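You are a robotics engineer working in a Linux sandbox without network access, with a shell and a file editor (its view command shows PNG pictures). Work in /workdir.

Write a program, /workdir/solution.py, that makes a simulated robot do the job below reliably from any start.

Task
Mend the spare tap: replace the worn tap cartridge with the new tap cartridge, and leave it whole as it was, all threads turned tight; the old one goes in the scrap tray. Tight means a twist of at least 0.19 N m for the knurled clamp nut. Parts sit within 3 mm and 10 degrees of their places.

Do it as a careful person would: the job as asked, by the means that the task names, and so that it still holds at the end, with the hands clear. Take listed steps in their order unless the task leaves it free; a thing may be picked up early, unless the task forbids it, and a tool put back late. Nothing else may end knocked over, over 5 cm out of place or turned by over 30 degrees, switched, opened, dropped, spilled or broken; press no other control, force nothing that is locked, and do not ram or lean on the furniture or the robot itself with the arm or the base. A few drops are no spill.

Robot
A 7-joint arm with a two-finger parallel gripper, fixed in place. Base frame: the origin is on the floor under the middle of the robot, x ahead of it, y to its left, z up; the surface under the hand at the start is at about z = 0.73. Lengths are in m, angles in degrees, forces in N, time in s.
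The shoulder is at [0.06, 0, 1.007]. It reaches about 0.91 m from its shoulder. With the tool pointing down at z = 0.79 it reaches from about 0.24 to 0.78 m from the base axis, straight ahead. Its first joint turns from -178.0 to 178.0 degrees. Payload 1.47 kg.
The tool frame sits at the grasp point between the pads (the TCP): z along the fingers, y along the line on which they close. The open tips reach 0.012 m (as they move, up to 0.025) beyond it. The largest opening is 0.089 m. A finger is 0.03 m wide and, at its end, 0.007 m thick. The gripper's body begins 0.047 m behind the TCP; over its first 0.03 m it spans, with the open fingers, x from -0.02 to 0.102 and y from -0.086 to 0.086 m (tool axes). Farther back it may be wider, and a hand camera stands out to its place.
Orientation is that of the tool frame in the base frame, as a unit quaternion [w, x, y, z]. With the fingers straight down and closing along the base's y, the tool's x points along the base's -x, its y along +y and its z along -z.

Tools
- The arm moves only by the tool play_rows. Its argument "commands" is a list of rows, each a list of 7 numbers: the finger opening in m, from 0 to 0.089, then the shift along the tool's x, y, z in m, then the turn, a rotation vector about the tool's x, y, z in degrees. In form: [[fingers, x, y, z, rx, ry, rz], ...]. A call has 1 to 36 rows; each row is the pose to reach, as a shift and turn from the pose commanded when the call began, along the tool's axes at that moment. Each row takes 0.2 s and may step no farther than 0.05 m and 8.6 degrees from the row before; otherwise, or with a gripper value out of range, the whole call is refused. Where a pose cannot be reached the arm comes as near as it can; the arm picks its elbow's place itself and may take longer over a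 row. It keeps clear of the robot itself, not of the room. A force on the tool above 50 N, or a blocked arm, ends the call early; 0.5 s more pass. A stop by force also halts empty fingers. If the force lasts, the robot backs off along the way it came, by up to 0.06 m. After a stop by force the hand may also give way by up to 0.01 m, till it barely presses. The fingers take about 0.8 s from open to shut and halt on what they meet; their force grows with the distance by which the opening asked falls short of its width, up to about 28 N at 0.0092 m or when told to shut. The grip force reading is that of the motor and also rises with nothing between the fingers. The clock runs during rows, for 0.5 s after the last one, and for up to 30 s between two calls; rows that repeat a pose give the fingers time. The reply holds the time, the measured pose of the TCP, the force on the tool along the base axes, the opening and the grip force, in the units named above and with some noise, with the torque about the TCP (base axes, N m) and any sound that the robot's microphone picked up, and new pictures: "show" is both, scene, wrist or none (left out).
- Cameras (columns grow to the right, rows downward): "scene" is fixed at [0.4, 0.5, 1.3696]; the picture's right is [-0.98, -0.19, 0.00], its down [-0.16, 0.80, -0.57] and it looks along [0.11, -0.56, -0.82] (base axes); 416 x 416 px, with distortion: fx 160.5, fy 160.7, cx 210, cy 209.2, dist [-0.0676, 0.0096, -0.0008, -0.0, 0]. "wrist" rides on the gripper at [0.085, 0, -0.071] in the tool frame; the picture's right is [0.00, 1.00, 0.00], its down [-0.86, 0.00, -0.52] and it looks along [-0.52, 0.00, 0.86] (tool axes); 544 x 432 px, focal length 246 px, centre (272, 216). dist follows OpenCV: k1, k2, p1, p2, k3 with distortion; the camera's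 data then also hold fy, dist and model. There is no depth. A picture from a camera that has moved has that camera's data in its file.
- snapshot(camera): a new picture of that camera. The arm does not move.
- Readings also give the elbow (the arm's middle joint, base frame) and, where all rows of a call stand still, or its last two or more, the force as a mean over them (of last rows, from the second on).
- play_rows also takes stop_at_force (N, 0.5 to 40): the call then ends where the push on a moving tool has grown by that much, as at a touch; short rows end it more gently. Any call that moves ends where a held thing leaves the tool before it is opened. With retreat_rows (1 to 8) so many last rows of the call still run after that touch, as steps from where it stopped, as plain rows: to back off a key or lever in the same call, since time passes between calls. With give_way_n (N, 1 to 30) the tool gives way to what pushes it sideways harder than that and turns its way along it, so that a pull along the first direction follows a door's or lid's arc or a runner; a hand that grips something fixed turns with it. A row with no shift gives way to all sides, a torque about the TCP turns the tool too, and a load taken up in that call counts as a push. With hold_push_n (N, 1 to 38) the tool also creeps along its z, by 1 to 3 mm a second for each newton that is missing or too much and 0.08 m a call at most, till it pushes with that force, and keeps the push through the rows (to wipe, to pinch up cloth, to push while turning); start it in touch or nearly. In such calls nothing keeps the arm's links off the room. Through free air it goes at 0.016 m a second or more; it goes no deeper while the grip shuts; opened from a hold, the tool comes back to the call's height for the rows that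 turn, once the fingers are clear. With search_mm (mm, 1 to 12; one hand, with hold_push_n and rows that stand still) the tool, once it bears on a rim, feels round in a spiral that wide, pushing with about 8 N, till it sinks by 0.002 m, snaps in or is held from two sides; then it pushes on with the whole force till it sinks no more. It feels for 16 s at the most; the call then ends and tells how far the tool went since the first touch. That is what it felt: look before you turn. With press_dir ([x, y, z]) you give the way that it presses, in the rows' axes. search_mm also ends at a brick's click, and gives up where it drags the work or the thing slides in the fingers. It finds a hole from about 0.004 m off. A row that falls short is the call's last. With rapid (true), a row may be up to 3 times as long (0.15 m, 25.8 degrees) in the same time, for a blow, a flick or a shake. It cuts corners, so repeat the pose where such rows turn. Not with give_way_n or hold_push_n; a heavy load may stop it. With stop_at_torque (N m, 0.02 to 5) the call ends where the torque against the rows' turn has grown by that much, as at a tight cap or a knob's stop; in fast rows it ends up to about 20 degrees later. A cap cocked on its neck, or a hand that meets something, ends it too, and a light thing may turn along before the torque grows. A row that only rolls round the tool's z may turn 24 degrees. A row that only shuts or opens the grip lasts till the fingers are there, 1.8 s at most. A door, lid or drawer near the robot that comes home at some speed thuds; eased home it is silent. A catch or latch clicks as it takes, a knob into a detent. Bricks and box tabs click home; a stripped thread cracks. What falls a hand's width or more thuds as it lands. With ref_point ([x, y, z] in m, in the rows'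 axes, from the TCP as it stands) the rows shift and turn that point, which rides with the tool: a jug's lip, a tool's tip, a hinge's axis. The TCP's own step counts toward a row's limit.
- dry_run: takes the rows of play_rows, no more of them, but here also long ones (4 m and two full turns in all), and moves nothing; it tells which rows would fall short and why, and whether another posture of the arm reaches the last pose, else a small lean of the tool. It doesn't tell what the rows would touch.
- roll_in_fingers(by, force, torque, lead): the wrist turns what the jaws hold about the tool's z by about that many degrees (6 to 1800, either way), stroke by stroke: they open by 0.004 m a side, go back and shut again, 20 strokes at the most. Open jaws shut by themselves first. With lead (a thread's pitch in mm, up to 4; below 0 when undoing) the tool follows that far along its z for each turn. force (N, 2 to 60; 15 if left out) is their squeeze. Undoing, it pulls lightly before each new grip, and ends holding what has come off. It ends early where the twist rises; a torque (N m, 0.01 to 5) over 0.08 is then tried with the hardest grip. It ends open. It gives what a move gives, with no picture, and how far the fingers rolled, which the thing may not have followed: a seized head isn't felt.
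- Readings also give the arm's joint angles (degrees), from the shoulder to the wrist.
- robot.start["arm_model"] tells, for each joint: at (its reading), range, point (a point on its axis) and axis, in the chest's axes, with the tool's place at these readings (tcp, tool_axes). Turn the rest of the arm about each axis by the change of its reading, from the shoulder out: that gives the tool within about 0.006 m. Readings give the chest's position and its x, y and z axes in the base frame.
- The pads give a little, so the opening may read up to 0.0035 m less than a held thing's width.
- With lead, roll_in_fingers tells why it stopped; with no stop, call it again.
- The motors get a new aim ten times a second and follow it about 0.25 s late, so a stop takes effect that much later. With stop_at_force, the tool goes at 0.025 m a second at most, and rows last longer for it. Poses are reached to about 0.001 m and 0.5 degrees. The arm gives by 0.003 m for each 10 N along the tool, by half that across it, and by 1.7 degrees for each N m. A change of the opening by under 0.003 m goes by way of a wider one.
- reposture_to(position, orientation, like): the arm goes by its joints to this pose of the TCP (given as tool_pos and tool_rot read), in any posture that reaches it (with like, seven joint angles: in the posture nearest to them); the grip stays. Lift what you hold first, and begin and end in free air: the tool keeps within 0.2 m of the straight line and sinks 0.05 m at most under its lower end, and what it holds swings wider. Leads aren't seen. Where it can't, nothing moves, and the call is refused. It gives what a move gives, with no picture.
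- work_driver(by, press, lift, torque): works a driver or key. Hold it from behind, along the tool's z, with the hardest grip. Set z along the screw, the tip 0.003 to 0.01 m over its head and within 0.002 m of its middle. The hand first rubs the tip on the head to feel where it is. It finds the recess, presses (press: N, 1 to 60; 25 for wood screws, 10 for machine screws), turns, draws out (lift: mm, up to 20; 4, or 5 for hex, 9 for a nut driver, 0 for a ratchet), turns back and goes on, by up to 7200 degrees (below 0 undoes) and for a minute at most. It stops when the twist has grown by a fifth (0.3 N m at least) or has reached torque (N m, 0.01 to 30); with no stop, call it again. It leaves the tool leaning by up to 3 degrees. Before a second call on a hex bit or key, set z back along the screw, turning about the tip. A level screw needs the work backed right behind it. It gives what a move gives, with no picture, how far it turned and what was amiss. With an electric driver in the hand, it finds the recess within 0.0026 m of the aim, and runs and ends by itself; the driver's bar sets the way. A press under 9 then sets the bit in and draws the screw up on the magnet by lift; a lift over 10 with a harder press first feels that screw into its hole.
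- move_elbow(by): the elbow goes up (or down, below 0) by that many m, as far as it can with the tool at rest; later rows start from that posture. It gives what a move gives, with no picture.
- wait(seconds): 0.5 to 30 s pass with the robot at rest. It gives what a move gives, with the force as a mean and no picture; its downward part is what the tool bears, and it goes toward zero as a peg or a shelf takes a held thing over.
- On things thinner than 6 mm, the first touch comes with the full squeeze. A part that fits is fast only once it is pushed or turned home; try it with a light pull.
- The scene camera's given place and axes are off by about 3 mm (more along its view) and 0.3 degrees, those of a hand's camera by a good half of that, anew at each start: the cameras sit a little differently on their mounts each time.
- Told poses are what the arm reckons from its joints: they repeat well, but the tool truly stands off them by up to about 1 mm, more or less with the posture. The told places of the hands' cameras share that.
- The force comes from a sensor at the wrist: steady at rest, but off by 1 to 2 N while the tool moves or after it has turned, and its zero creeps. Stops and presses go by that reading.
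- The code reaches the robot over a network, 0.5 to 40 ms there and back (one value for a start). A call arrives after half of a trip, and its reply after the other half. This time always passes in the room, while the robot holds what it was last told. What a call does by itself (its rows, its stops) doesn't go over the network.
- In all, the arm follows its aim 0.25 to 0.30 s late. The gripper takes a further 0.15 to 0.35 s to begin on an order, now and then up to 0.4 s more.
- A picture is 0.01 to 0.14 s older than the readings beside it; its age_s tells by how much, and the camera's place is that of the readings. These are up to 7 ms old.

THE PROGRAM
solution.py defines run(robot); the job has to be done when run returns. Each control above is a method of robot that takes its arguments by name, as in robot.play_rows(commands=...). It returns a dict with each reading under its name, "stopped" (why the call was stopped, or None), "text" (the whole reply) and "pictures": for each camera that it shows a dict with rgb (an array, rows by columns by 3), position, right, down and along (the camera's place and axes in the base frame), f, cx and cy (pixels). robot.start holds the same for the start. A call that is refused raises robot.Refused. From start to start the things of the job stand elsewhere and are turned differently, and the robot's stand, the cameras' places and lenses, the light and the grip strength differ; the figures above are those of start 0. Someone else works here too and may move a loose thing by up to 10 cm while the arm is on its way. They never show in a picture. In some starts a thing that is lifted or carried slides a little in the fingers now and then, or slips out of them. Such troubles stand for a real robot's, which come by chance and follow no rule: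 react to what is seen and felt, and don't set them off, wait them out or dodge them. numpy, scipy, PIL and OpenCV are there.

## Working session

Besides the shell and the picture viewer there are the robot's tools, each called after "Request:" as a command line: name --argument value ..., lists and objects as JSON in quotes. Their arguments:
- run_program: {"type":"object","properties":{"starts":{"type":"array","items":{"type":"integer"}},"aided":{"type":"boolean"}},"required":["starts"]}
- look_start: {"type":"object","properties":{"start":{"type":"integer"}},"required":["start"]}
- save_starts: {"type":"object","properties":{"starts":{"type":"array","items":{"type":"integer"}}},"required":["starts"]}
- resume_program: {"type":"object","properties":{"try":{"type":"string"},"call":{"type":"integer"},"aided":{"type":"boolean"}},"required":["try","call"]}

Start 0 reads:
time_s: 0.0
tool_pos: [0.3909, 0.0212, 1.1188]
tool_rot: [0.0, 0.001, 1.0, 0.001]
contact_force: [0.0, 0.0, 0.0]
wrist_torque: [0.0, 0.0, 0.0]
grip_width: 0.0888
finger_force: 0.0
joint angles: [85.4, -53.5, -44.5, 114.6, -35.8, 105.8, -136.0]
elbow: [0.0799, -0.216, 1.2109]
chest position: [-0.0001, -0.0002, 1.007]
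chest axes: [[1.0, 0.0, 0.0], [0.0, 1.0, 0.0], [0.0, 0.0, 1.0]]
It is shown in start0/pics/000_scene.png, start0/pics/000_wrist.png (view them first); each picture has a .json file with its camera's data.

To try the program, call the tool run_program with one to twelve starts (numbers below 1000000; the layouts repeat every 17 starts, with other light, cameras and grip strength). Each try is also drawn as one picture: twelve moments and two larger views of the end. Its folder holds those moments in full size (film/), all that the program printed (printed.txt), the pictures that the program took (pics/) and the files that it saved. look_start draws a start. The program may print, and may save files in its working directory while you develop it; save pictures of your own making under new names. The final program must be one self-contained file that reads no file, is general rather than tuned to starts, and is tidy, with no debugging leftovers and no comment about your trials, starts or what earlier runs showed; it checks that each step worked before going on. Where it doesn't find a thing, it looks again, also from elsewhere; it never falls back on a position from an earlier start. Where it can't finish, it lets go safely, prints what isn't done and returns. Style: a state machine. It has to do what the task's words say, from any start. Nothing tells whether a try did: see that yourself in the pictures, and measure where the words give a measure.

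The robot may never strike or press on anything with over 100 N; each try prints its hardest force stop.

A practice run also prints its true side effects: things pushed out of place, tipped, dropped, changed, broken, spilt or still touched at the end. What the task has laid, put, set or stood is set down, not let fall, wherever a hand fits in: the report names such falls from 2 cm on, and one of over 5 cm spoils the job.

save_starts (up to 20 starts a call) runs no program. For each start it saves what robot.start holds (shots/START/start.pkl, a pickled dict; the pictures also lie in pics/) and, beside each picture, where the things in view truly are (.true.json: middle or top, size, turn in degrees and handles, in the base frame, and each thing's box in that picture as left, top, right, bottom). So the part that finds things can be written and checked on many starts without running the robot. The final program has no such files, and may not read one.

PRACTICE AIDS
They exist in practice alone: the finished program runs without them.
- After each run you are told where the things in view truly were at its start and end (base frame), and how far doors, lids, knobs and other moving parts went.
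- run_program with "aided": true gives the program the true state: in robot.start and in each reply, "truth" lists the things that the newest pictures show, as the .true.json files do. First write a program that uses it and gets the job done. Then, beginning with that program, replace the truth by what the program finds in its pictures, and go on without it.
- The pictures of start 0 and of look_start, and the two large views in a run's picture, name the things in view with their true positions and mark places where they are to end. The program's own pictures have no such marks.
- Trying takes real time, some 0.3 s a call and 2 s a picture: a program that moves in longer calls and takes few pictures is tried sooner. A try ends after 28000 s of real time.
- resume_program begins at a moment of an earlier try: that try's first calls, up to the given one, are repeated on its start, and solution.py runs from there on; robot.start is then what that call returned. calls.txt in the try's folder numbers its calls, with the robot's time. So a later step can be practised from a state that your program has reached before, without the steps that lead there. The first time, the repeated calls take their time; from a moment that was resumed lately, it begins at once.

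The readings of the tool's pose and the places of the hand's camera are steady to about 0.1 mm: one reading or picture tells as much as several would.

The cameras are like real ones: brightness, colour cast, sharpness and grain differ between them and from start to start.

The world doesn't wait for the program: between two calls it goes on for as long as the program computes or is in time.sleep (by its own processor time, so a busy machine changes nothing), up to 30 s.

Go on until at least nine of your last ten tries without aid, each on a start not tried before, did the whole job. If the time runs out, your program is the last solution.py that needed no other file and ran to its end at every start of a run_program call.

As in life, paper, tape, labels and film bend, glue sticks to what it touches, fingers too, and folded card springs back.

```bash
cd /workdir; ls -laR . | head -50; cat start0/pics/*.json; nproc; free -g; python3 -c "import cv2, scipy, numpy; print(cv2.__version__, scipy.__version__, numpy.__version__)"; pip list 2>/dev/null
```

```text
.:
total 16
drwxr-xr-x  4 agent agent 4096 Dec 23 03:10 .
drwxr-xr-x 22 root  root  4096 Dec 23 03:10 ..
drwxr-xr-x  2 agent agent 4096 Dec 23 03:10 pics
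drwxr-xr-x  3 agent agent 4096 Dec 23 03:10 start0

./pics:
total 8
drwxr-xr-x 2 agent agent 4096 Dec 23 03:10 .
drwxr-xr-x 4 agent agent 4096 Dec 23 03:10 ..

./start0:
total 12
drwxr-xr-x 3 agent agent 4096 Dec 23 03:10 .
drwxr-xr-x 4 agent agent 4096 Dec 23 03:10 ..
drwxr-xr-x 2 agent agent 4096 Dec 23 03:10 pics

./start0/pics:
total 504
drwxr-xr-x 2 agent agent   4096 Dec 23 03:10 .
drwxr-xr-x 3 agent agent   4096 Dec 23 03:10 ..
-rw-r--r-- 1 agent agent    270 Jan  1  1970 000_scene.json
-rw-r--r-- 1 agent agent 197777 Jan  1  1970 000_scene.png
-rw-r--r-- 1 agent agent    195 Jan  1  1970 000_wrist.json
-rw-r--r-- 1 agent agent 296867 Jan  1  1970 000_wrist.png
{"position": [0.4, 0.5, 1.3696], "right": [-0.9813, -0.1923, 0.0], "down": [-0.1574, 0.8034, -0.5743], "along": [0.1104, -0.5636, -0.8186], "f": 160.5, "cx": 210.0, "cy": 209.2, "fy": 160.7, "dist": [-0.0676, 0.0096, -0.0008, -0.0, 0], "model": "radial", "age_s": 0.048}{"position": [0.3056, 0.0205, 1.1889], "right": [0.0015, 1.0, 0.0011], "down": [0.8554, -0.0018, 0.5178], "along": [0.5178, 0.0002, -0.8554], "f": 246.2, "cx": 272.0, "cy": 216.0, "age_s": 0.053}2
               total        used        free      shared  buff/cache   available
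Mem:               3           0           3           0           0           3
Swap:              0           0           0
4.12.0 1.16.1 2.3.5
```

View /workdir/start0/pics/000_scene.png

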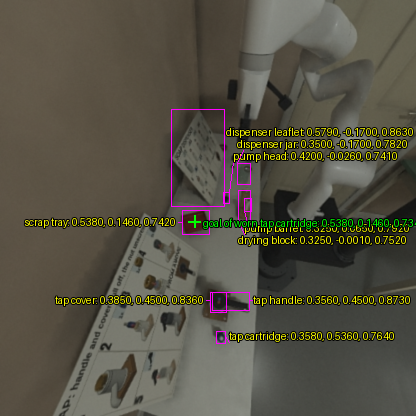

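View /workdir/start0/pics/000_wrist.png

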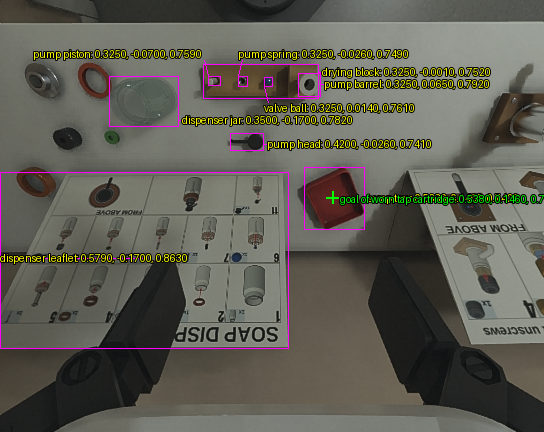

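Request:
save_starts --starts '[0,1,2,3,4,5,6,7,8,9,10,11,12,13,14,15,16]'

```text
shots/0: start.pkl, pics/000_scene.true.json, pics/000_wrist.true.json
shots/1: start.pkl, pics/000_scene.true.json, pics/000_wrist.true.json
shots/2: start.pkl, pics/000_scene.true.json, pics/000_wrist.true.json
shots/3: start.pkl, pics/000_scene.true.json, pics/000_wrist.true.json
shots/4: start.pkl, pics/000_scene.true.json, pics/000_wrist.true.json
shots/5: start.pkl, pics/000_scene.true.json, pics/000_wrist.true.json
shots/6: start.pkl, pics/000_scene.true.json, pics/000_wrist.true.json
shots/7: start.pkl, pics/000_scene.true.json, pics/000_wrist.true.json
shots/8: start.pkl, pics/000_scene.true.json, pics/000_wrist.true.json
shots/9: start.pkl, pics/000_scene.true.json, pics/000_wrist.true.json
shots/10: start.pkl, pics/000_scene.true.json, pics/000_wrist.true.json
shots/11: start.pkl, pics/000_scene.true.json, pics/000_wrist.true.json
shots/12: start.pkl, pics/000_scene.true.json, pics/000_wrist.true.json
shots/13: start.pkl, pics/000_scene.true.json, pics/000_wrist.true.json
shots/14: start.pkl, pics/000_scene.true.json, pics/000_wrist.true.json
shots/15: start.pkl, pics/000_scene.true.json, pics/000_wrist.true.json
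shots/16: start.pkl, pics/000_scene.true.json, pics/000_wrist.true.json
```

Request:
look_start --start 1

```text
time_s: 0.0
tool_pos: [0.3917, 0.0757, 1.1025]
tool_rot: [0.0, 0.0, 1.0, 0.0]
contact_force: [0.0, 0.0, 0.0]
wrist_torque: [0.0, 0.0, 0.0]
grip_width: 0.0888
finger_force: 0.0
joint angles: [73.7, -39.4, -40.5, 118.3, -24.4, 93.4, -141.2]
elbow: [0.049, -0.1581, 1.259]
chest position: [-0.0001, -0.0, 1.0069]
chest axes: [[1.0, 0.0, 0.0], [0.0, 1.0, 0.0], [0.0, 0.0, 1.0]]
pictures: runs/002_start1/pics/000_scene.png, runs/002_start1/pics/000_wrist.png
```

```bash
cd /workdir; ls shots/0/pics; cat shots/0/pics/000_scene.true.json; echo; cat shots/0/pics/000_wrist.true.json; echo; python3 -c "
import pickle
d=pickle.load(open('shots/0/start.pkl','rb'))
for k,v in d.items():
    if k=='pictures':
        for c,p in v.items():
            print(c,{a:(b if a!='rgb' else b.shape) for a,b in p.items()})
    else: print(k,v)
"
```

```text
000_scene.json
000_scene.png
000_scene.true.json
000_wrist.json
000_wrist.png
000_wrist.true.json
{"time_s": 0.0, "things": [{"name": "tap cartridge", "centre": [0.358, 0.536, 0.764], "size": [0.025, 0.028, 0.068], "yaw": -17.0, "tilt": 0, "foot_top_z": [0.73, 0.798], "box": [216, 331, 225, 343]}, {"name": "tap cover", "centre": [0.385, 0.45, 0.836], "size": [0.049, 0.049, 0.036], "yaw": -90.0, "tilt": 0, "foot_top_z": [0.818, 0.854], "box": [210, 292, 226, 312]}, {"name": "tap handle", "centre": [0.356, 0.45, 0.873], "size": [0.04, 0.098, 0.026], "yaw": -90.0, "tilt": 0, "foot_top_z": [0.86, 0.886], "box": [212, 292, 249, 310]}, {"name": "scrap", "top": [0.538, 0.146, 0.734], "size": [0.084, 0.104], "yaw": -62.0}, {"name": "pump barrel", "centre": [0.325, 0.065, 0.792], "size": [0.025, 0.025, 0.115], "yaw": 0.0, "tilt": 0, "foot_top_z":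 [0.735, 0.85], "box": [244, 198, 251, 211]}, {"name": "valve ball", "centre": [0.325, 0.014, 0.761], "size": [0.012, 0.012, 0.012], "yaw": 0.0, "tilt": 0, "foot_top_z": [0.755, 0.767]}, {"name": "pump head", "centre": [0.42, -0.026, 0.741], "size": [0.028, 0.061, 0.022], "yaw": 0.0, "tilt": 0, "foot_top_z": [0.73, 0.752], "box": [223, 192, 229, 203]}, {"name": "pump spring", "centre": [0.325, -0.026, 0.749], "size": [0.012, 0.012, 0.028], "yaw": 0.0, "tilt": 0, "foot_top_z": [0.735, 0.763]}, {"name": "drying block", "centre": [0.325, -0.001, 0.752], "size": [0.172, 0.044, 0.045], "yaw": 90.0, "tilt": 0, "foot_top_z": [0.73, 0.775], "box": [238, 190, 250, 220]}, {"name": "pump piston", "centre": [0.325, -0.07, 0.759], "size": [0.012, 0.012, 0.048], "yaw": 0.0, "tilt": 0, "foot_top_z": [0.735, 0.783]}, {"name": "dispenser jar", "centre": [0.35, -0.17, 0.782], "size": [0.062, 0.062, 0.105], "yaw": -90.0, "tilt": 0, "foot_top_z": [0.73, 0.835], "box": [237, 163, 250, 184]}, {"name": "dispenser leaflet", "centre": [0.579, -0.17, 0.863], "size": [0.42, 0.193, 0.265], "yaw": -90.0, "tilt": 0, "foot_top_z": [0.73, 0.995], "box": [171, 109, 224, 206]}, {"name": "scrap tray", "centre": [0.538, 0.146, 0.742], "size": [0.09, 0.11, 0.025], "yaw": -62.0, "tilt": 0, "foot_top_z": [0.73, 0.755], "box": [182, 210, 209, 234]}]}
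{"time_s": 0.0, "things": [{"name": "tap cartridge", "centre": [0.358, 0.536, 0.764], "size": [0.025, 0.028, 0.068], "yaw": -17.0, "tilt": 0, "foot_top_z": [0.73, 0.798]}, {"name": "tap cover", "centre": [0.385, 0.45, 0.836], "size": [0.049, 0.049, 0.036], "yaw": -90.0, "tilt": 0, "foot_top_z": [0.818, 0.854]}, {"name": "tap handle", "centre": [0.356, 0.45, 0.873], "size": [0.04, 0.098, 0.026], "yaw": -90.0, "tilt": 0, "foot_top_z": [0.86, 0.886]}, {"name": "scrap", "top": [0.538, 0.146, 0.734], "size": [0.084, 0.104], "yaw": -62.0}, {"name": "pump barrel", "centre": [0.325, 0.065, 0.792], "size": [0.025, 0.025, 0.115], "yaw": 0.0, "tilt": 0, "foot_top_z": [0.735, 0.85], "box": [298, 73, 320, 96]}, {"name": "valve ball", "centre": [0.325, 0.014, 0.761], "size": [0.012, 0.012, 0.012], "yaw": 0.0, "tilt": 0, "foot_top_z": [0.755, 0.767], "box": [264, 77, 272, 86]}, {"name": "pump head", "centre": [0.42, -0.026, 0.741], "size": [0.028, 0.061, 0.022], "yaw": 0.0, "tilt": 0, "foot_top_z": [0.73, 0.752], "box": [230, 133, 263, 150]}, {"name": "pump spring", "centre": [0.325, -0.026, 0.749], "size": [0.012, 0.012, 0.028], "yaw": 0.0, "tilt": 0, "foot_top_z": [0.735, 0.763], "box": [238, 76, 247, 86]}, {"name": "drying block", "centre": [0.325, -0.001, 0.752], "size": [0.172, 0.044, 0.045], "yaw": 90.0, "tilt": 0, "foot_top_z": [0.73, 0.775], "box": [203, 64, 318, 98]}, {"name": "pump piston", "centre": [0.325, -0.07, 0.759], "size": [0.012, 0.012, 0.048], "yaw": 0.0, "tilt": 0, "foot_top_z": [0.735, 0.783], "box": [208, 76, 220, 85]}, {"name": "dispenser jar", "centre": [0.35, -0.17, 0.782], "size": [0.062, 0.062, 0.105], "yaw": -90.0, "tilt": 0, "foot_top_z": [0.73, 0.835], "box": [109, 76, 178, 126]}, {"name": "dispenser leaflet", "centre": [0.579, -0.17, 0.863], "size": [0.42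, 0.193, 0.265], "yaw": -90.0, "tilt": 0, "foot_top_z": [0.73, 0.995], "box": [0, 172, 288, 348]}, {"name": "scrap tray", "centre": [0.538, 0.146, 0.742], "size": [0.09, 0.11, 0.025], "yaw": -62.0, "tilt": 0, "foot_top_z": [0.73, 0.755], "box": [304, 167, 364, 229]}]}
stopped None
text time_s: 0.0
tool_pos: [0.3909, 0.0212, 1.1188]
tool_rot: [0.0, 0.001, 1.0, 0.001]
contact_force: [0.0, 0.0, 0.0]
wrist_torque: [0.0, 0.0, 0.0]
grip_width: 0.0888
finger_force: 0.0
joint angles: [85.4, -53.5, -44.5, 114.6, -35.8, 105.8, -136.0]
elbow: [0.0799, -0.216, 1.2109]
chest position: [-0.0001, -0.0002, 1.007]
chest axes: [[1.0, 0.0, 0.0], [0.0, 1.0, 0.0], [0.0, 0.0, 1.0]]
time_s 0.0
tool_pos [0.3909, 0.0212, 1.1188]
tool_rot [0.0, 0.001, 1.0, 0.001]
contact_force [0.0, 0.0, 0.0]
wrist_torque [0.0, 0.0, 0.0]
grip_width 0.0888
finger_force 0.0
joint angles [85.4, -53.5, -44.5, 114.6, -35.8, 105.8, -136.0]
elbow [0.0799, -0.216, 1.2109]
chest position [-0.0001, -0.0002, 1.007]
chest axes [[1.0, 0.0, 0.0], [0.0, 1.0, 0.0], [0.0, 0.0, 1.0]]
scene {'position': array([0.4   , 0.5   , 1.3696]), 'right': array([-0.9813, -0.1923,  0.    ]), 'down': array([-0.1574,  0.8034, -0.5743]), 'along': array([ 0.1104, -0.5636, -0.8186]), 'f': 160.5, 'cx': 210.0, 'cy': 209.2, 'fy': 160.7, 'dist': array([-0.0676,  0.0096, -0.0008, -0.    ,  0.    ]), 'model': 'radial', 'age_s': 0.048, 'rgb': (416, 416, 3)}
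wrist {'position': array([0.3056, 0.0205, 1.1889]), 'right': array([0.0015, 1.    , 0.0011]), 'down': array([ 0.8554, -0.0018,  0.5178]), 'along': array([ 5.178e-01,  2.000e-04, -8.554e-01]), 'f': 246.2, 'cx': 272.0, 'cy': 216.0, 'age_s': 0.053, 'rgb': (432, 544, 3)}
arm_model {'at': [85.41, -53.51, -44.51, 114.59, -35.85, 105.81, -136.04], 'range': [[-175.0, 175.0], [-116.0, 118.0], [-175.0, 175.0], [-3.0, 181.0], [-175.0, 175.0], [-95.0, 178.0], [-175.0, 175.0]], 'point': [[0.06, 0.0, 0.0], [0.06, 0.0, 0.0], [0.0411, -0.2348, 0.1743], [0.0796, -0.2156, 0.2043], [0.3361, -0.0318, 0.3585], [0.3361, -0.0318, 0.3585], [0.3909, 0.021, 0.2616]], 'axis': [[0.0, 0.0, 1.0], [-0.9968, 0.0801, 0.0], [-0.0644, -0.8014, 0.5947], [-0.6774, 0.4727, 0.5636], [0.6931, 0.6668, 0.2738], [-0.6934, 0.7205, 0.0005], [0.0007, 0.0013, -1.0]], 'slides': [False, False, False, False, False, False, False], 'tcp': [0.391, 0.0212, 0.1118], 'tool_axes': [[-1.0, 0.0011, -0.0007], [0.0011, 1.0, 0.0013], [0.0007, 0.0013, -1.0]]}
```

View /workdir/runs/002_start1/pics/000_scene.png

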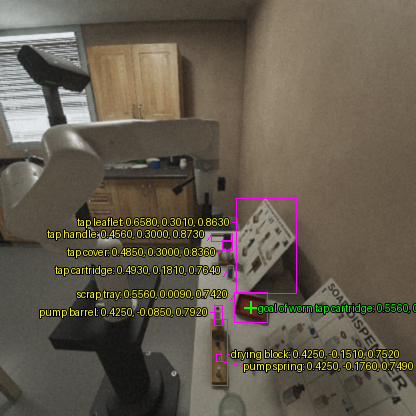

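View /workdir/runs/002_start1/pics/000_wrist.png

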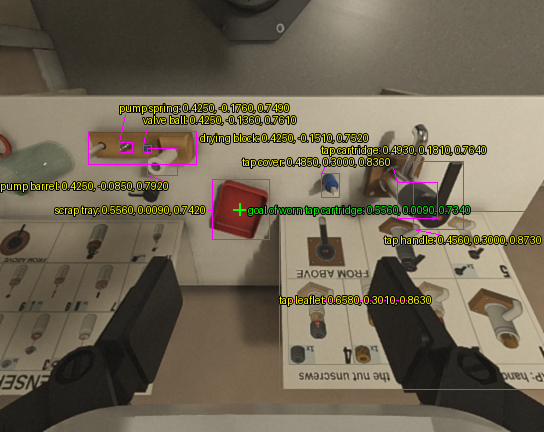

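```bash
cd /workdir; mkdir -p dev; cat > dev/tab.py <<'E'
import json,pickle,sys,numpy as np
from PIL import Image
for s in range(17):
    d=pickle.load(open(f'shots/{s}/start.pkl','rb'))
    t=json.load(open(f'shots/{s}/pics/000_scene.true.json'))['things']
    print(s,'tool',d['tool_pos'],d['tool_rot'],'J',d['joint angles'],'chest',d['chest position'])
    sc=d['pictures']['scene']; w=d['pictures']['wrist']
    print('   scene',sc['position'],sc['along'],sc['f'],sc['rgb'].shape,'wrist',w['f'],w['rgb'].shape, w.get('dist'), np.round(w['position']-d['tool_pos'],4), w['along'])
    for x in t:
        if x['name'].startswith(('tap','scrap','worn','new')) or 'leaflet' in x['name'] or 'nut' in x['name']:
            print('    ',x['name'],x.get('centre',x.get('top')),x['size'],x['yaw'],x.get('foot_top_z'))
    print('    others',[ (x['name'],x.get('centre')[:2]) for x in t if not (x['name'].startswith(('tap','scrap')) or 'leaflet' in x['name'])])
E
python3 dev/tab.py
```

```text
0 tool [0.3909, 0.0212, 1.1188] [0.0, 0.001, 1.0, 0.001] J [85.4, -53.5, -44.5, 114.6, -35.8, 105.8, -136.0] chest [-0.0001, -0.0002, 1.007]
   scene [0.4    0.5    1.3696] [ 0.1104 -0.5636 -0.8186] 160.5 (416, 416, 3) wrist 246.2 (432, 544, 3) None [-0.0853 -0.0007  0.0701] [ 5.178e-01  2.000e-04 -8.554e-01]
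     tap cartridge [0.358, 0.536, 0.764] [0.025, 0.028, 0.068] -17.0 [0.73, 0.798]
     tap cover [0.385, 0.45, 0.836] [0.049, 0.049, 0.036] -90.0 [0.818, 0.854]
     tap handle [0.356, 0.45, 0.873] [0.04, 0.098, 0.026] -90.0 [0.86, 0.886]
     scrap [0.538, 0.146, 0.734] [0.084, 0.104] -62.0 None
     dispenser leaflet [0.579, -0.17, 0.863] [0.42, 0.193, 0.265] -90.0 [0.73, 0.995]
     scrap tray [0.538, 0.146, 0.742] [0.09, 0.11, 0.025] -62.0 [0.73, 0.755]
    others [('pump barrel', [0.325, 0.065]), ('valve ball', [0.325, 0.014]), ('pump head', [0.42, -0.026]), ('pump spring', [0.325, -0.026]), ('drying block', [0.325, -0.001]), ('pump piston', [0.325, -0.07]), ('dispenser jar', [0.35, -0.17])]
1 tool [0.3917, 0.0757, 1.1025] [0.0, 0.0, 1.0, 0.0] J [73.7, -39.4, -40.5, 118.3, -24.4, 93.4, -141.2] chest [-0.0001, -0.0, 1.0069]
   scene [ 0.4    -0.5     1.3696] [ 0.0034  0.9142 -0.4052] 194.2 (416, 416, 3) wrist 246.2 (432, 544, 3) None [-0.0845  0.0004  0.0702] [ 5.165e-01 -5.000e-04 -8.563e-01]
     tap cartridge [0.493, 0.181, 0.764] [0.025, 0.028, 0.068] -3.0 [0.73, 0.798]
     tap cover [0.485, 0.3, 0.836] [0.049, 0.049, 0.036] -90.0 [0.818, 0.854]
     tap handle [0.456, 0.3, 0.873] [0.04, 0.098, 0.026] -90.0 [0.86, 0.886]
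     scrap [0.556, 0.009, 0.734] [0.084, 0.104] -109.0 None
     scrap tray [0.556, 0.009, 0.742] [0.09, 0.11, 0.025] -109.0 [0.73, 0.755]
     tap leaflet [0.658, 0.301, 0.863] [0.42, 0.193, 0.265] -90.0 [0.73, 0.995]
    others [('pump barrel', [0.425, -0.085]), ('valve ball', [0.425, -0.136]), ('drying block', [0.425, -0.151]), ('pump spring', [0.425, -0.176])]
2 tool [0.4406, 0.2131, 1.0765] [0.0, 0.0, 1.0, 0.0] J [40.2, -8.5, -10.1, 108.1, -1.5, 80.3, -149.5] chest [-0.0, 0.0001, 1.0068]
   scene [0.05   0.5    1.3696] [ 0.5207 -0.5451 -0.6571] 231.1 (416, 416, 3) wrist 246.2 (432, 544, 3) None [-0.0843 -0.0001  0.0699] [ 0.5178 -0.0018 -0.8555]
     tap cartridge [0.462, -0.048, 0.764] [0.025, 0.028, 0.068] 115.0 [0.73, 0.798]
     tap cover [0.661, 0.046, 0.836] [0.049, 0.049, 0.036] -135.0 [0.818, 0.854]
     tap handle [0.641, 0.067, 0.873] [0.04, 0.098, 0.026] -135.0 [0.86, 0.886]
     scrap [0.477, -0.22, 0.734] [0.084, 0.104] -142.0 None
    others []
3 tool [0.1972, 0.3697, 1.1052] [0.0, 0.0, 1.0, 0.0] J [69.2, -15.8, 0.4, 110.6, 0.1, 85.3, -110.5] chest [-0.0001, 0.0, 1.007]
   scene [ 0.4    -0.5     1.5296] [ 0.2099  0.7919 -0.5735] 222.4 (416, 416, 3) wrist 246.2 (432, 544, 3) None [-0.0851  0.0004  0.0702] [ 5.166e-01 -3.000e-04 -8.561e-01]
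     tap cartridge [0.472, 0.154, 0.764] [0.025, 0.028, 0.068] 46.0 [0.73, 0.798]
     tap cover [0.535, 0.35, 0.836] [0.049, 0.049, 0.036] -90.0 [0.818, 0.854]
     tap handle [0.506, 0.35, 0.873] [0.04, 0.098, 0.026] -90.0 [0.86, 0.886]
     scrap [0.649, 0.017, 0.734] [0.084, 0.104] -79.0 None
    others []
4 tool [0.3568, 0.041, 1.1507] [0.001, 0.0, 1.0, 0.0] J [80.1, -49.8, -37.2, 113.2, -29.0, 107.7, -135.6] chest [-0.0, -0.0001, 1.0071]
   scene [ 0.05   -0.65    1.3697] [ 0.2428  0.7999 -0.5488] 206.6 (416, 416, 3) wrist 246.2 (432, 544, 3) None [-0.0862  0.0001  0.0698] [ 5.194e-01  3.000e-04 -8.546e-01]
     tap cartridge [0.454, -0.013, 0.764] [0.025, 0.028, 0.068] 87.0 [0.73, 0.798]
     tap cover [0.435, 0.3, 0.836] [0.049, 0.049, 0.036] -90.0 [0.818, 0.854]
     tap handle [0.406, 0.3, 0.873] [0.04, 0.098, 0.026] -90.0 [0.86, 0.886]
     scrap [0.586, 0.002, 0.734] [0.084, 0.104] -101.0 None
    others [('pump barrel', [0.375, -0.085]), ('valve ball', [0.375, -0.136]), ('drying block', [0.375, -0.151])]
5 tool [0.363, 0.3918, 1.1312] [0.0, 0.001, 1.0, 0.0] J [52.1, 5.0, 0.2, 83.9, 0.0, 91.0, -127.7] chest [-0.0001, 0.0, 1.0071]
   scene [0.05   0.5    1.3696] [ 0.5757  0.1029 -0.8112] 160.5 (416, 416, 3) wrist 246.2 (432, 544, 3) None [-0.0849 -0.0009  0.07  ] [ 5.160e-01 -3.000e-04 -8.566e-01]
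     tap cartridge [0.118, 0.411, 0.764] [0.025, 0.028, 0.068] 94.0 [0.73, 0.798]
     tap cover [0.06, 0.555, 0.836] [0.049, 0.049, 0.036] -45.0 [0.818, 0.854]
     tap handle [0.04, 0.535, 0.873] [0.04, 0.098, 0.026] -45.0 [0.86, 0.886]
     scrap [0.33, 0.398, 0.734] [0.084, 0.104] -56.0 None
     scrap tray [0.33, 0.398, 0.742] [0.09, 0.11, 0.025] -56.0 [0.73, 0.755]
     dispenser leaflet [0.636, 0.254, 0.863] [0.42, 0.193, 0.265] -45.0 [0.73, 0.995]
    others [('pump barrel', [0.29, 0.24]), ('pump head', [0.422, 0.243]), ('valve ball', [0.326, 0.204]), ('drying block', [0.337, 0.194]), ('pump spring', [0.354, 0.176])]
6 tool [0.4661, 0.26, 1.126] [-0.001, 0.0, 1.0, 0.0] J [24.1, 2.2, 8.7, 88.3, -0.3, 89.6, -147.1] chest [0.0001, 0.0001, 1.0071]
   scene [ 0.05   -0.5     1.3697] [ 0.4587  0.7156 -0.5268] 232.0 (416, 416, 3) wrist 246.2 (432, 544, 3) None [-0.0842  0.0001  0.0703] [ 5.156e-01 -3.000e-04 -8.568e-01]
     tap cartridge [0.6, 0.276, 0.764] [0.025, 0.028, 0.068] -71.0 [0.73, 0.798]
     tap cover [0.585, 0.4, 0.836] [0.049, 0.049, 0.036] -90.0 [0.818, 0.854]
     tap handle [0.556, 0.4, 0.873] [0.04, 0.098, 0.026] -90.0 [0.86, 0.886]
     scrap [0.653, 0.115, 0.734] [0.084, 0.104] -119.0 None
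    others [('pump barrel', [0.525, 0.015])]
7 tool [0.4045, -0.0718, 1.1488] [0.0, 0.0, 1.0, 0.0] J [-89.6, -42.9, 46.0, 106.4, 30.4, 104.3, 135.8] chest [0.0002, -0.0, 1.007]
   scene [ 0.4    -0.5     1.3696] [-0.2596  0.8691 -0.421 ] 204.8 (416, 416, 3) wrist 246.2 (432, 544, 3) None [-0.0848  0.0005  0.0702] [ 5.172e-01  8.000e-04 -8.559e-01]
     tap cartridge [0.464, 0.335, 0.764] [0.025, 0.028, 0.068] -15.0 [0.73, 0.798]
     tap cover [0.535, 0.4, 0.836] [0.049, 0.049, 0.036] -90.0 [0.818, 0.854]
     tap handle [0.506, 0.4, 0.873] [0.04, 0.098, 0.026] -90.0 [0.86, 0.886]
     scrap [0.507, 0.154, 0.734] [0.084, 0.104] 66.0 None
    others [('pump barrel', [0.475, 0.015]), ('valve ball', [0.475, -0.036]), ('pump piston', [0.475, -0.12]), ('pump spring', [0.475, -0.076]), ('drying block', [0.475, -0.051]), ('dispenser jar', [0.5, -0.22]), ('pump head', [0.57, -0.076])]
8 tool [0.4232, 0.0332, 1.0548] [0.001, 0.001, 1.0, 0.001] J [81.3, -47.1, -52.0, 121.9, -35.3, 91.2, -140.5] chest [-0.0001, -0.0, 1.007]
   scene [ 0.22   -0.5     1.3696] [ 0.4009  0.7202 -0.5662] 227.2 (416, 416, 3) wrist 246.2 (432, 544, 3) None [-0.0859  0.0005  0.0701] [ 5.185e-01 -5.000e-04 -8.550e-01]
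     tap cartridge [0.461, 0.119, 0.764] [0.025, 0.028, 0.068] 140.0 [0.73, 0.798]
     tap cover [0.435, 0.3, 0.836] [0.049, 0.049, 0.036] -90.0 [0.818, 0.854]
     tap handle [0.406, 0.3, 0.873] [0.04, 0.098, 0.026] -90.0 [0.86, 0.886]
     scrap [0.542, -0.004, 0.734] [0.084, 0.104] -64.0 None
     scrap tray [0.542, -0.004, 0.742] [0.09, 0.11, 0.025] -64.0 [0.73, 0.755]
     tap leaflet [0.615, 0.34, 0.863] [0.42, 0.193, 0.265] -95.0 [0.73, 0.995]
    others [('pump barrel', [0.375, -0.085]), ('valve ball', [0.375, -0.136]), ('drying block', [0.375, -0.151]), ('pump head', [0.47, -0.176]), ('pump spring', [0.375, -0.176]), ('pump piston', [0.375, -0.22])]
9 tool [0.2539, 0.4696, 1.0836] [0.0, 0.0, 1.0, 0.0] J [67.3, 6.0, 0.3, 90.6, 0.0, 83.4, -112.4] chest [0.0, 0.0, 1.007]
   scene [ 0.22   -0.5     1.5296] [ 0.441   0.8338 -0.3321] 217.9 (416, 416, 3) wrist 246.2 (432, 544, 3) None [-0.0854  0.001   0.07  ] [ 0.5166  0.0014 -0.8562]
     tap cartridge [0.382, 0.346, 0.764] [0.025, 0.028, 0.068] -109.0 [0.73, 0.798]
     tap cover [0.435, 0.45, 0.836] [0.049, 0.049, 0.036] -90.0 [0.818, 0.854]
     tap handle [0.406, 0.45, 0.873] [0.04, 0.098, 0.026] -90.0 [0.86, 0.886]
     scrap [0.648, 0.132, 0.734] [0.084, 0.104] -107.0 None
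     tap leaflet [0.606, 0.429, 0.863] [0.42, 0.193, 0.265] -82.0 [0.73, 0.995]
    others []
10 tool [0.3908, -0.0283, 1.0905] [0.0, 0.0, 1.0, 0.0] J [68.3, -49.8, -44.6, 120.5, -32.8, 98.2, -149.3] chest [-0.0002, 0.0, 1.007]
   scene [ 0.05   -0.65    1.5296] [ 0.3856  0.5939 -0.7061] 218.5 (416, 416, 3) wrist 246.2 (432, 544, 3) None [-0.0856 -0.0006  0.0703] [ 0.5152 -0.0016 -0.8571]
     tap cartridge [0.502, 0.171, 0.764] [0.025, 0.028, 0.068] -168.0 [0.73, 0.798]
     tap cover [0.485, 0.3, 0.836] [0.049, 0.049, 0.036] -90.0 [0.818, 0.854]
     tap handle [0.456, 0.3, 0.873] [0.04, 0.098, 0.026] -90.0 [0.86, 0.886]
     scrap [0.629, -0.012, 0.734] [0.084, 0.104] -107.0 None
     scrap tray [0.629, -0.012, 0.742] [0.09, 0.11, 0.025] -107.0 [0.73, 0.755]
    others [('pump barrel', [0.425, -0.085]), ('valve ball', [0.425, -0.136]), ('drying block', [0.425, -0.151]), ('pump spring', [0.425, -0.176]), ('pump piston', [0.425, -0.22]), ('pump head', [0.52, -0.176]), ('dispenser jar', [0.45, -0.32])]
11 tool [0.3145, 0.3393, 1.1555] [0.0, 0.0, 1.0, 0.0] J [51.7, -8.1, 1.2, 94.6, 0.2, 93.4, -127.1] chest [-0.0001, -0.0001, 1.0071]
   scene [ 0.05   -0.5     1.5296] [ 0.5897  0.7749 -0.2276] 194.5 (416, 416, 3) wrist 246.2 (432, 544, 3) None [-0.0856  0.      0.0703] [ 5.159e-01  3.000e-04 -8.567e-01]
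     tap cartridge [0.568, 0.221, 0.764] [0.025, 0.028, 0.068] 159.0 [0.73, 0.798]
     tap cover [0.585, 0.35, 0.836] [0.049, 0.049, 0.036] -90.0 [0.818, 0.854]
     tap handle [0.556, 0.35, 0.873] [0.04, 0.098, 0.026] -90.0 [0.86, 0.886]
     scrap [0.698, 0.041, 0.734] [0.084, 0.104] -84.0 None
    others []
12 tool [0.1707, 0.4814, 1.1007] [0.0, 0.0, 1.0, 0.0] J [76.7, 3.6, 0.4, 90.8, 0.0, 85.6, -102.9] chest [0.0002, 0.0, 1.0072]
   scene [ 0.4    -0.5     1.3697] [ 0.2399  0.7502 -0.6162] 189.4 (416, 416, 3) wrist 246.2 (432, 544, 3) None [-0.0852  0.0007  0.07  ] [ 0.5183 -0.0014 -0.8553]
     tap cartridge [0.436, 0.273, 0.764] [0.025, 0.028, 0.068] -156.0 [0.73, 0.798]
     tap cover [0.535, 0.35, 0.836] [0.049, 0.049, 0.036] -90.0 [0.818, 0.854]
     tap handle [0.506, 0.35, 0.873] [0.04, 0.098, 0.026] -90.0 [0.86, 0.886]
     scrap [0.64, 0.035, 0.734] [0.084, 0.104] -91.0 None
    others []
13 tool [0.2927, 0.3669, 1.1528] [0.0, 0.0, 1.0, 0.0] J [56.1, -6.3, 1.4, 93.2, 0.1, 93.0, -122.5] chest [0.0001, 0.0, 1.007]
   scene [ 0.4    -0.5     1.3697] [ 0.1803  0.9142 -0.363 ] 219.7 (416, 416, 3) wrist 246.2 (432, 544, 3) None [-0.0843 -0.0004  0.0701] [ 5.162e-01 -3.000e-04 -8.565e-01]
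     tap cartridge [0.534, 0.113, 0.764] [0.025, 0.028, 0.068] 150.0 [0.73, 0.798]
     tap cover [0.585, 0.35, 0.836] [0.049, 0.049, 0.036] -90.0 [0.818, 0.854]
     tap handle [0.556, 0.35, 0.873] [0.04, 0.098, 0.026] -90.0 [0.86, 0.886]
     scrap [0.648, 0.079, 0.734] [0.084, 0.104] -93.0 None
    others []
14 tool [0.4083, 0.1945, 1.1321] [0.001, 0.0, 1.0, 0.0] J [67.7, -17.1, -31.3, 104.3, -8.8, 90.3, -142.6] chest [-0.0, 0.0001, 1.007]
   scene [ 0.05   -0.5     1.5296] [ 0.0759  0.7883 -0.6105] 200.2 (416, 416, 3) wrist 246.2 (432, 544, 3) None [-0.0859  0.0007  0.0703] [ 5.179e-01  5.000e-04 -8.555e-01]
     tap cartridge [0.444, 0.227, 0.764] [0.025, 0.028, 0.068] -126.0 [0.73, 0.798]
     tap cover [0.485, 0.35, 0.836] [0.049, 0.049, 0.036] -90.0 [0.818, 0.854]
     tap handle [0.456, 0.35, 0.873] [0.04, 0.098, 0.026] -90.0 [0.86, 0.886]
     scrap [0.603, 0.053, 0.734] [0.084, 0.104] -100.0 None
     tap leaflet [0.665, 0.365, 0.863] [0.42, 0.193, 0.265] -95.0 [0.73, 0.995]
    others [('pump barrel', [0.425, -0.035])]
15 tool [0.0565, 0.4308, 1.1345] [0.001, -0.001, 1.0, 0.0] J [90.0, -7.8, 0.5, 97.9, 0.0, 89.9, -89.6] chest [0.0, -0.0001, 1.0071]
   scene [ 0.4    -0.5     1.5297] [ 0.1665  0.8114 -0.5602] 187.4 (416, 416, 3) wrist 246.2 (432, 544, 3) None [-0.085   0.0002  0.0701] [ 5.174e-01  6.000e-04 -8.558e-01]
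     tap cartridge [0.388, 0.258, 0.764] [0.025, 0.028, 0.068] -106.0 [0.73, 0.798]
     tap cover [0.385, 0.35, 0.836] [0.049, 0.049, 0.036] -90.0 [0.818, 0.854]
     tap handle [0.356, 0.35, 0.873] [0.04, 0.098, 0.026] -90.0 [0.86, 0.886]
     scrap [0.483, 0.063, 0.734] [0.084, 0.104] -119.0 None
    others []
16 tool [0.0888, 0.4418, 1.0602] [0.0, 0.0, 1.0, 0.0] J [85.6, -7.2, 0.6, 109.4, 0.1, 77.7, -93.8] chest [-0.0, -0.0, 1.0073]
   scene [0.05   0.5    1.5296] [ 0.3006 -0.0185 -0.9536] 221.2 (416, 416, 3) wrist 246.2 (432, 544, 3) None [-0.0859  0.      0.0702] [ 5.172e-01  1.000e-04 -8.558e-01]
     tap cartridge [0.405, 0.449, 0.764] [0.025, 0.028, 0.068] 13.0 [0.73, 0.798]
     tap cover [0.485, 0.5, 0.836] [0.049, 0.049, 0.036] -90.0 [0.818, 0.854]
     tap handle [0.456, 0.5, 0.873] [0.04, 0.098, 0.026] -90.0 [0.86, 0.886]
     scrap [0.453, 0.275, 0.734] [0.084, 0.104] 28.0 None
    others []
```

```bash
cd /workdir; cat > dev/mont.py <<'E'
import pickle,numpy as np
from PIL import Image
for cam in ['wrist','scene']:
    ims=[pickle.load(open(f'shots/{s}/start.pkl','rb'))['pictures'][cam]['rgb'] for s in range(17)]
    for k,rng in enumerate([range(0,9),range(9,17)]):
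        H=max(i.shape[0] for i in ims);W=max(i.shape[1] for i in ims)
        m=np.zeros((3*H,3*W,3),np.uint8)
        for j,s in enumerate(rng):
            i=ims[s]; m[j//3*H:j//3*H+i.shape[0],j%3*W:j%3*W+i.shape[1]]=i
        Image.fromarray(m).save(f'pics/m_{cam}{k}.png')
E
python3 dev/mont.py
```

```text
(no output)
```

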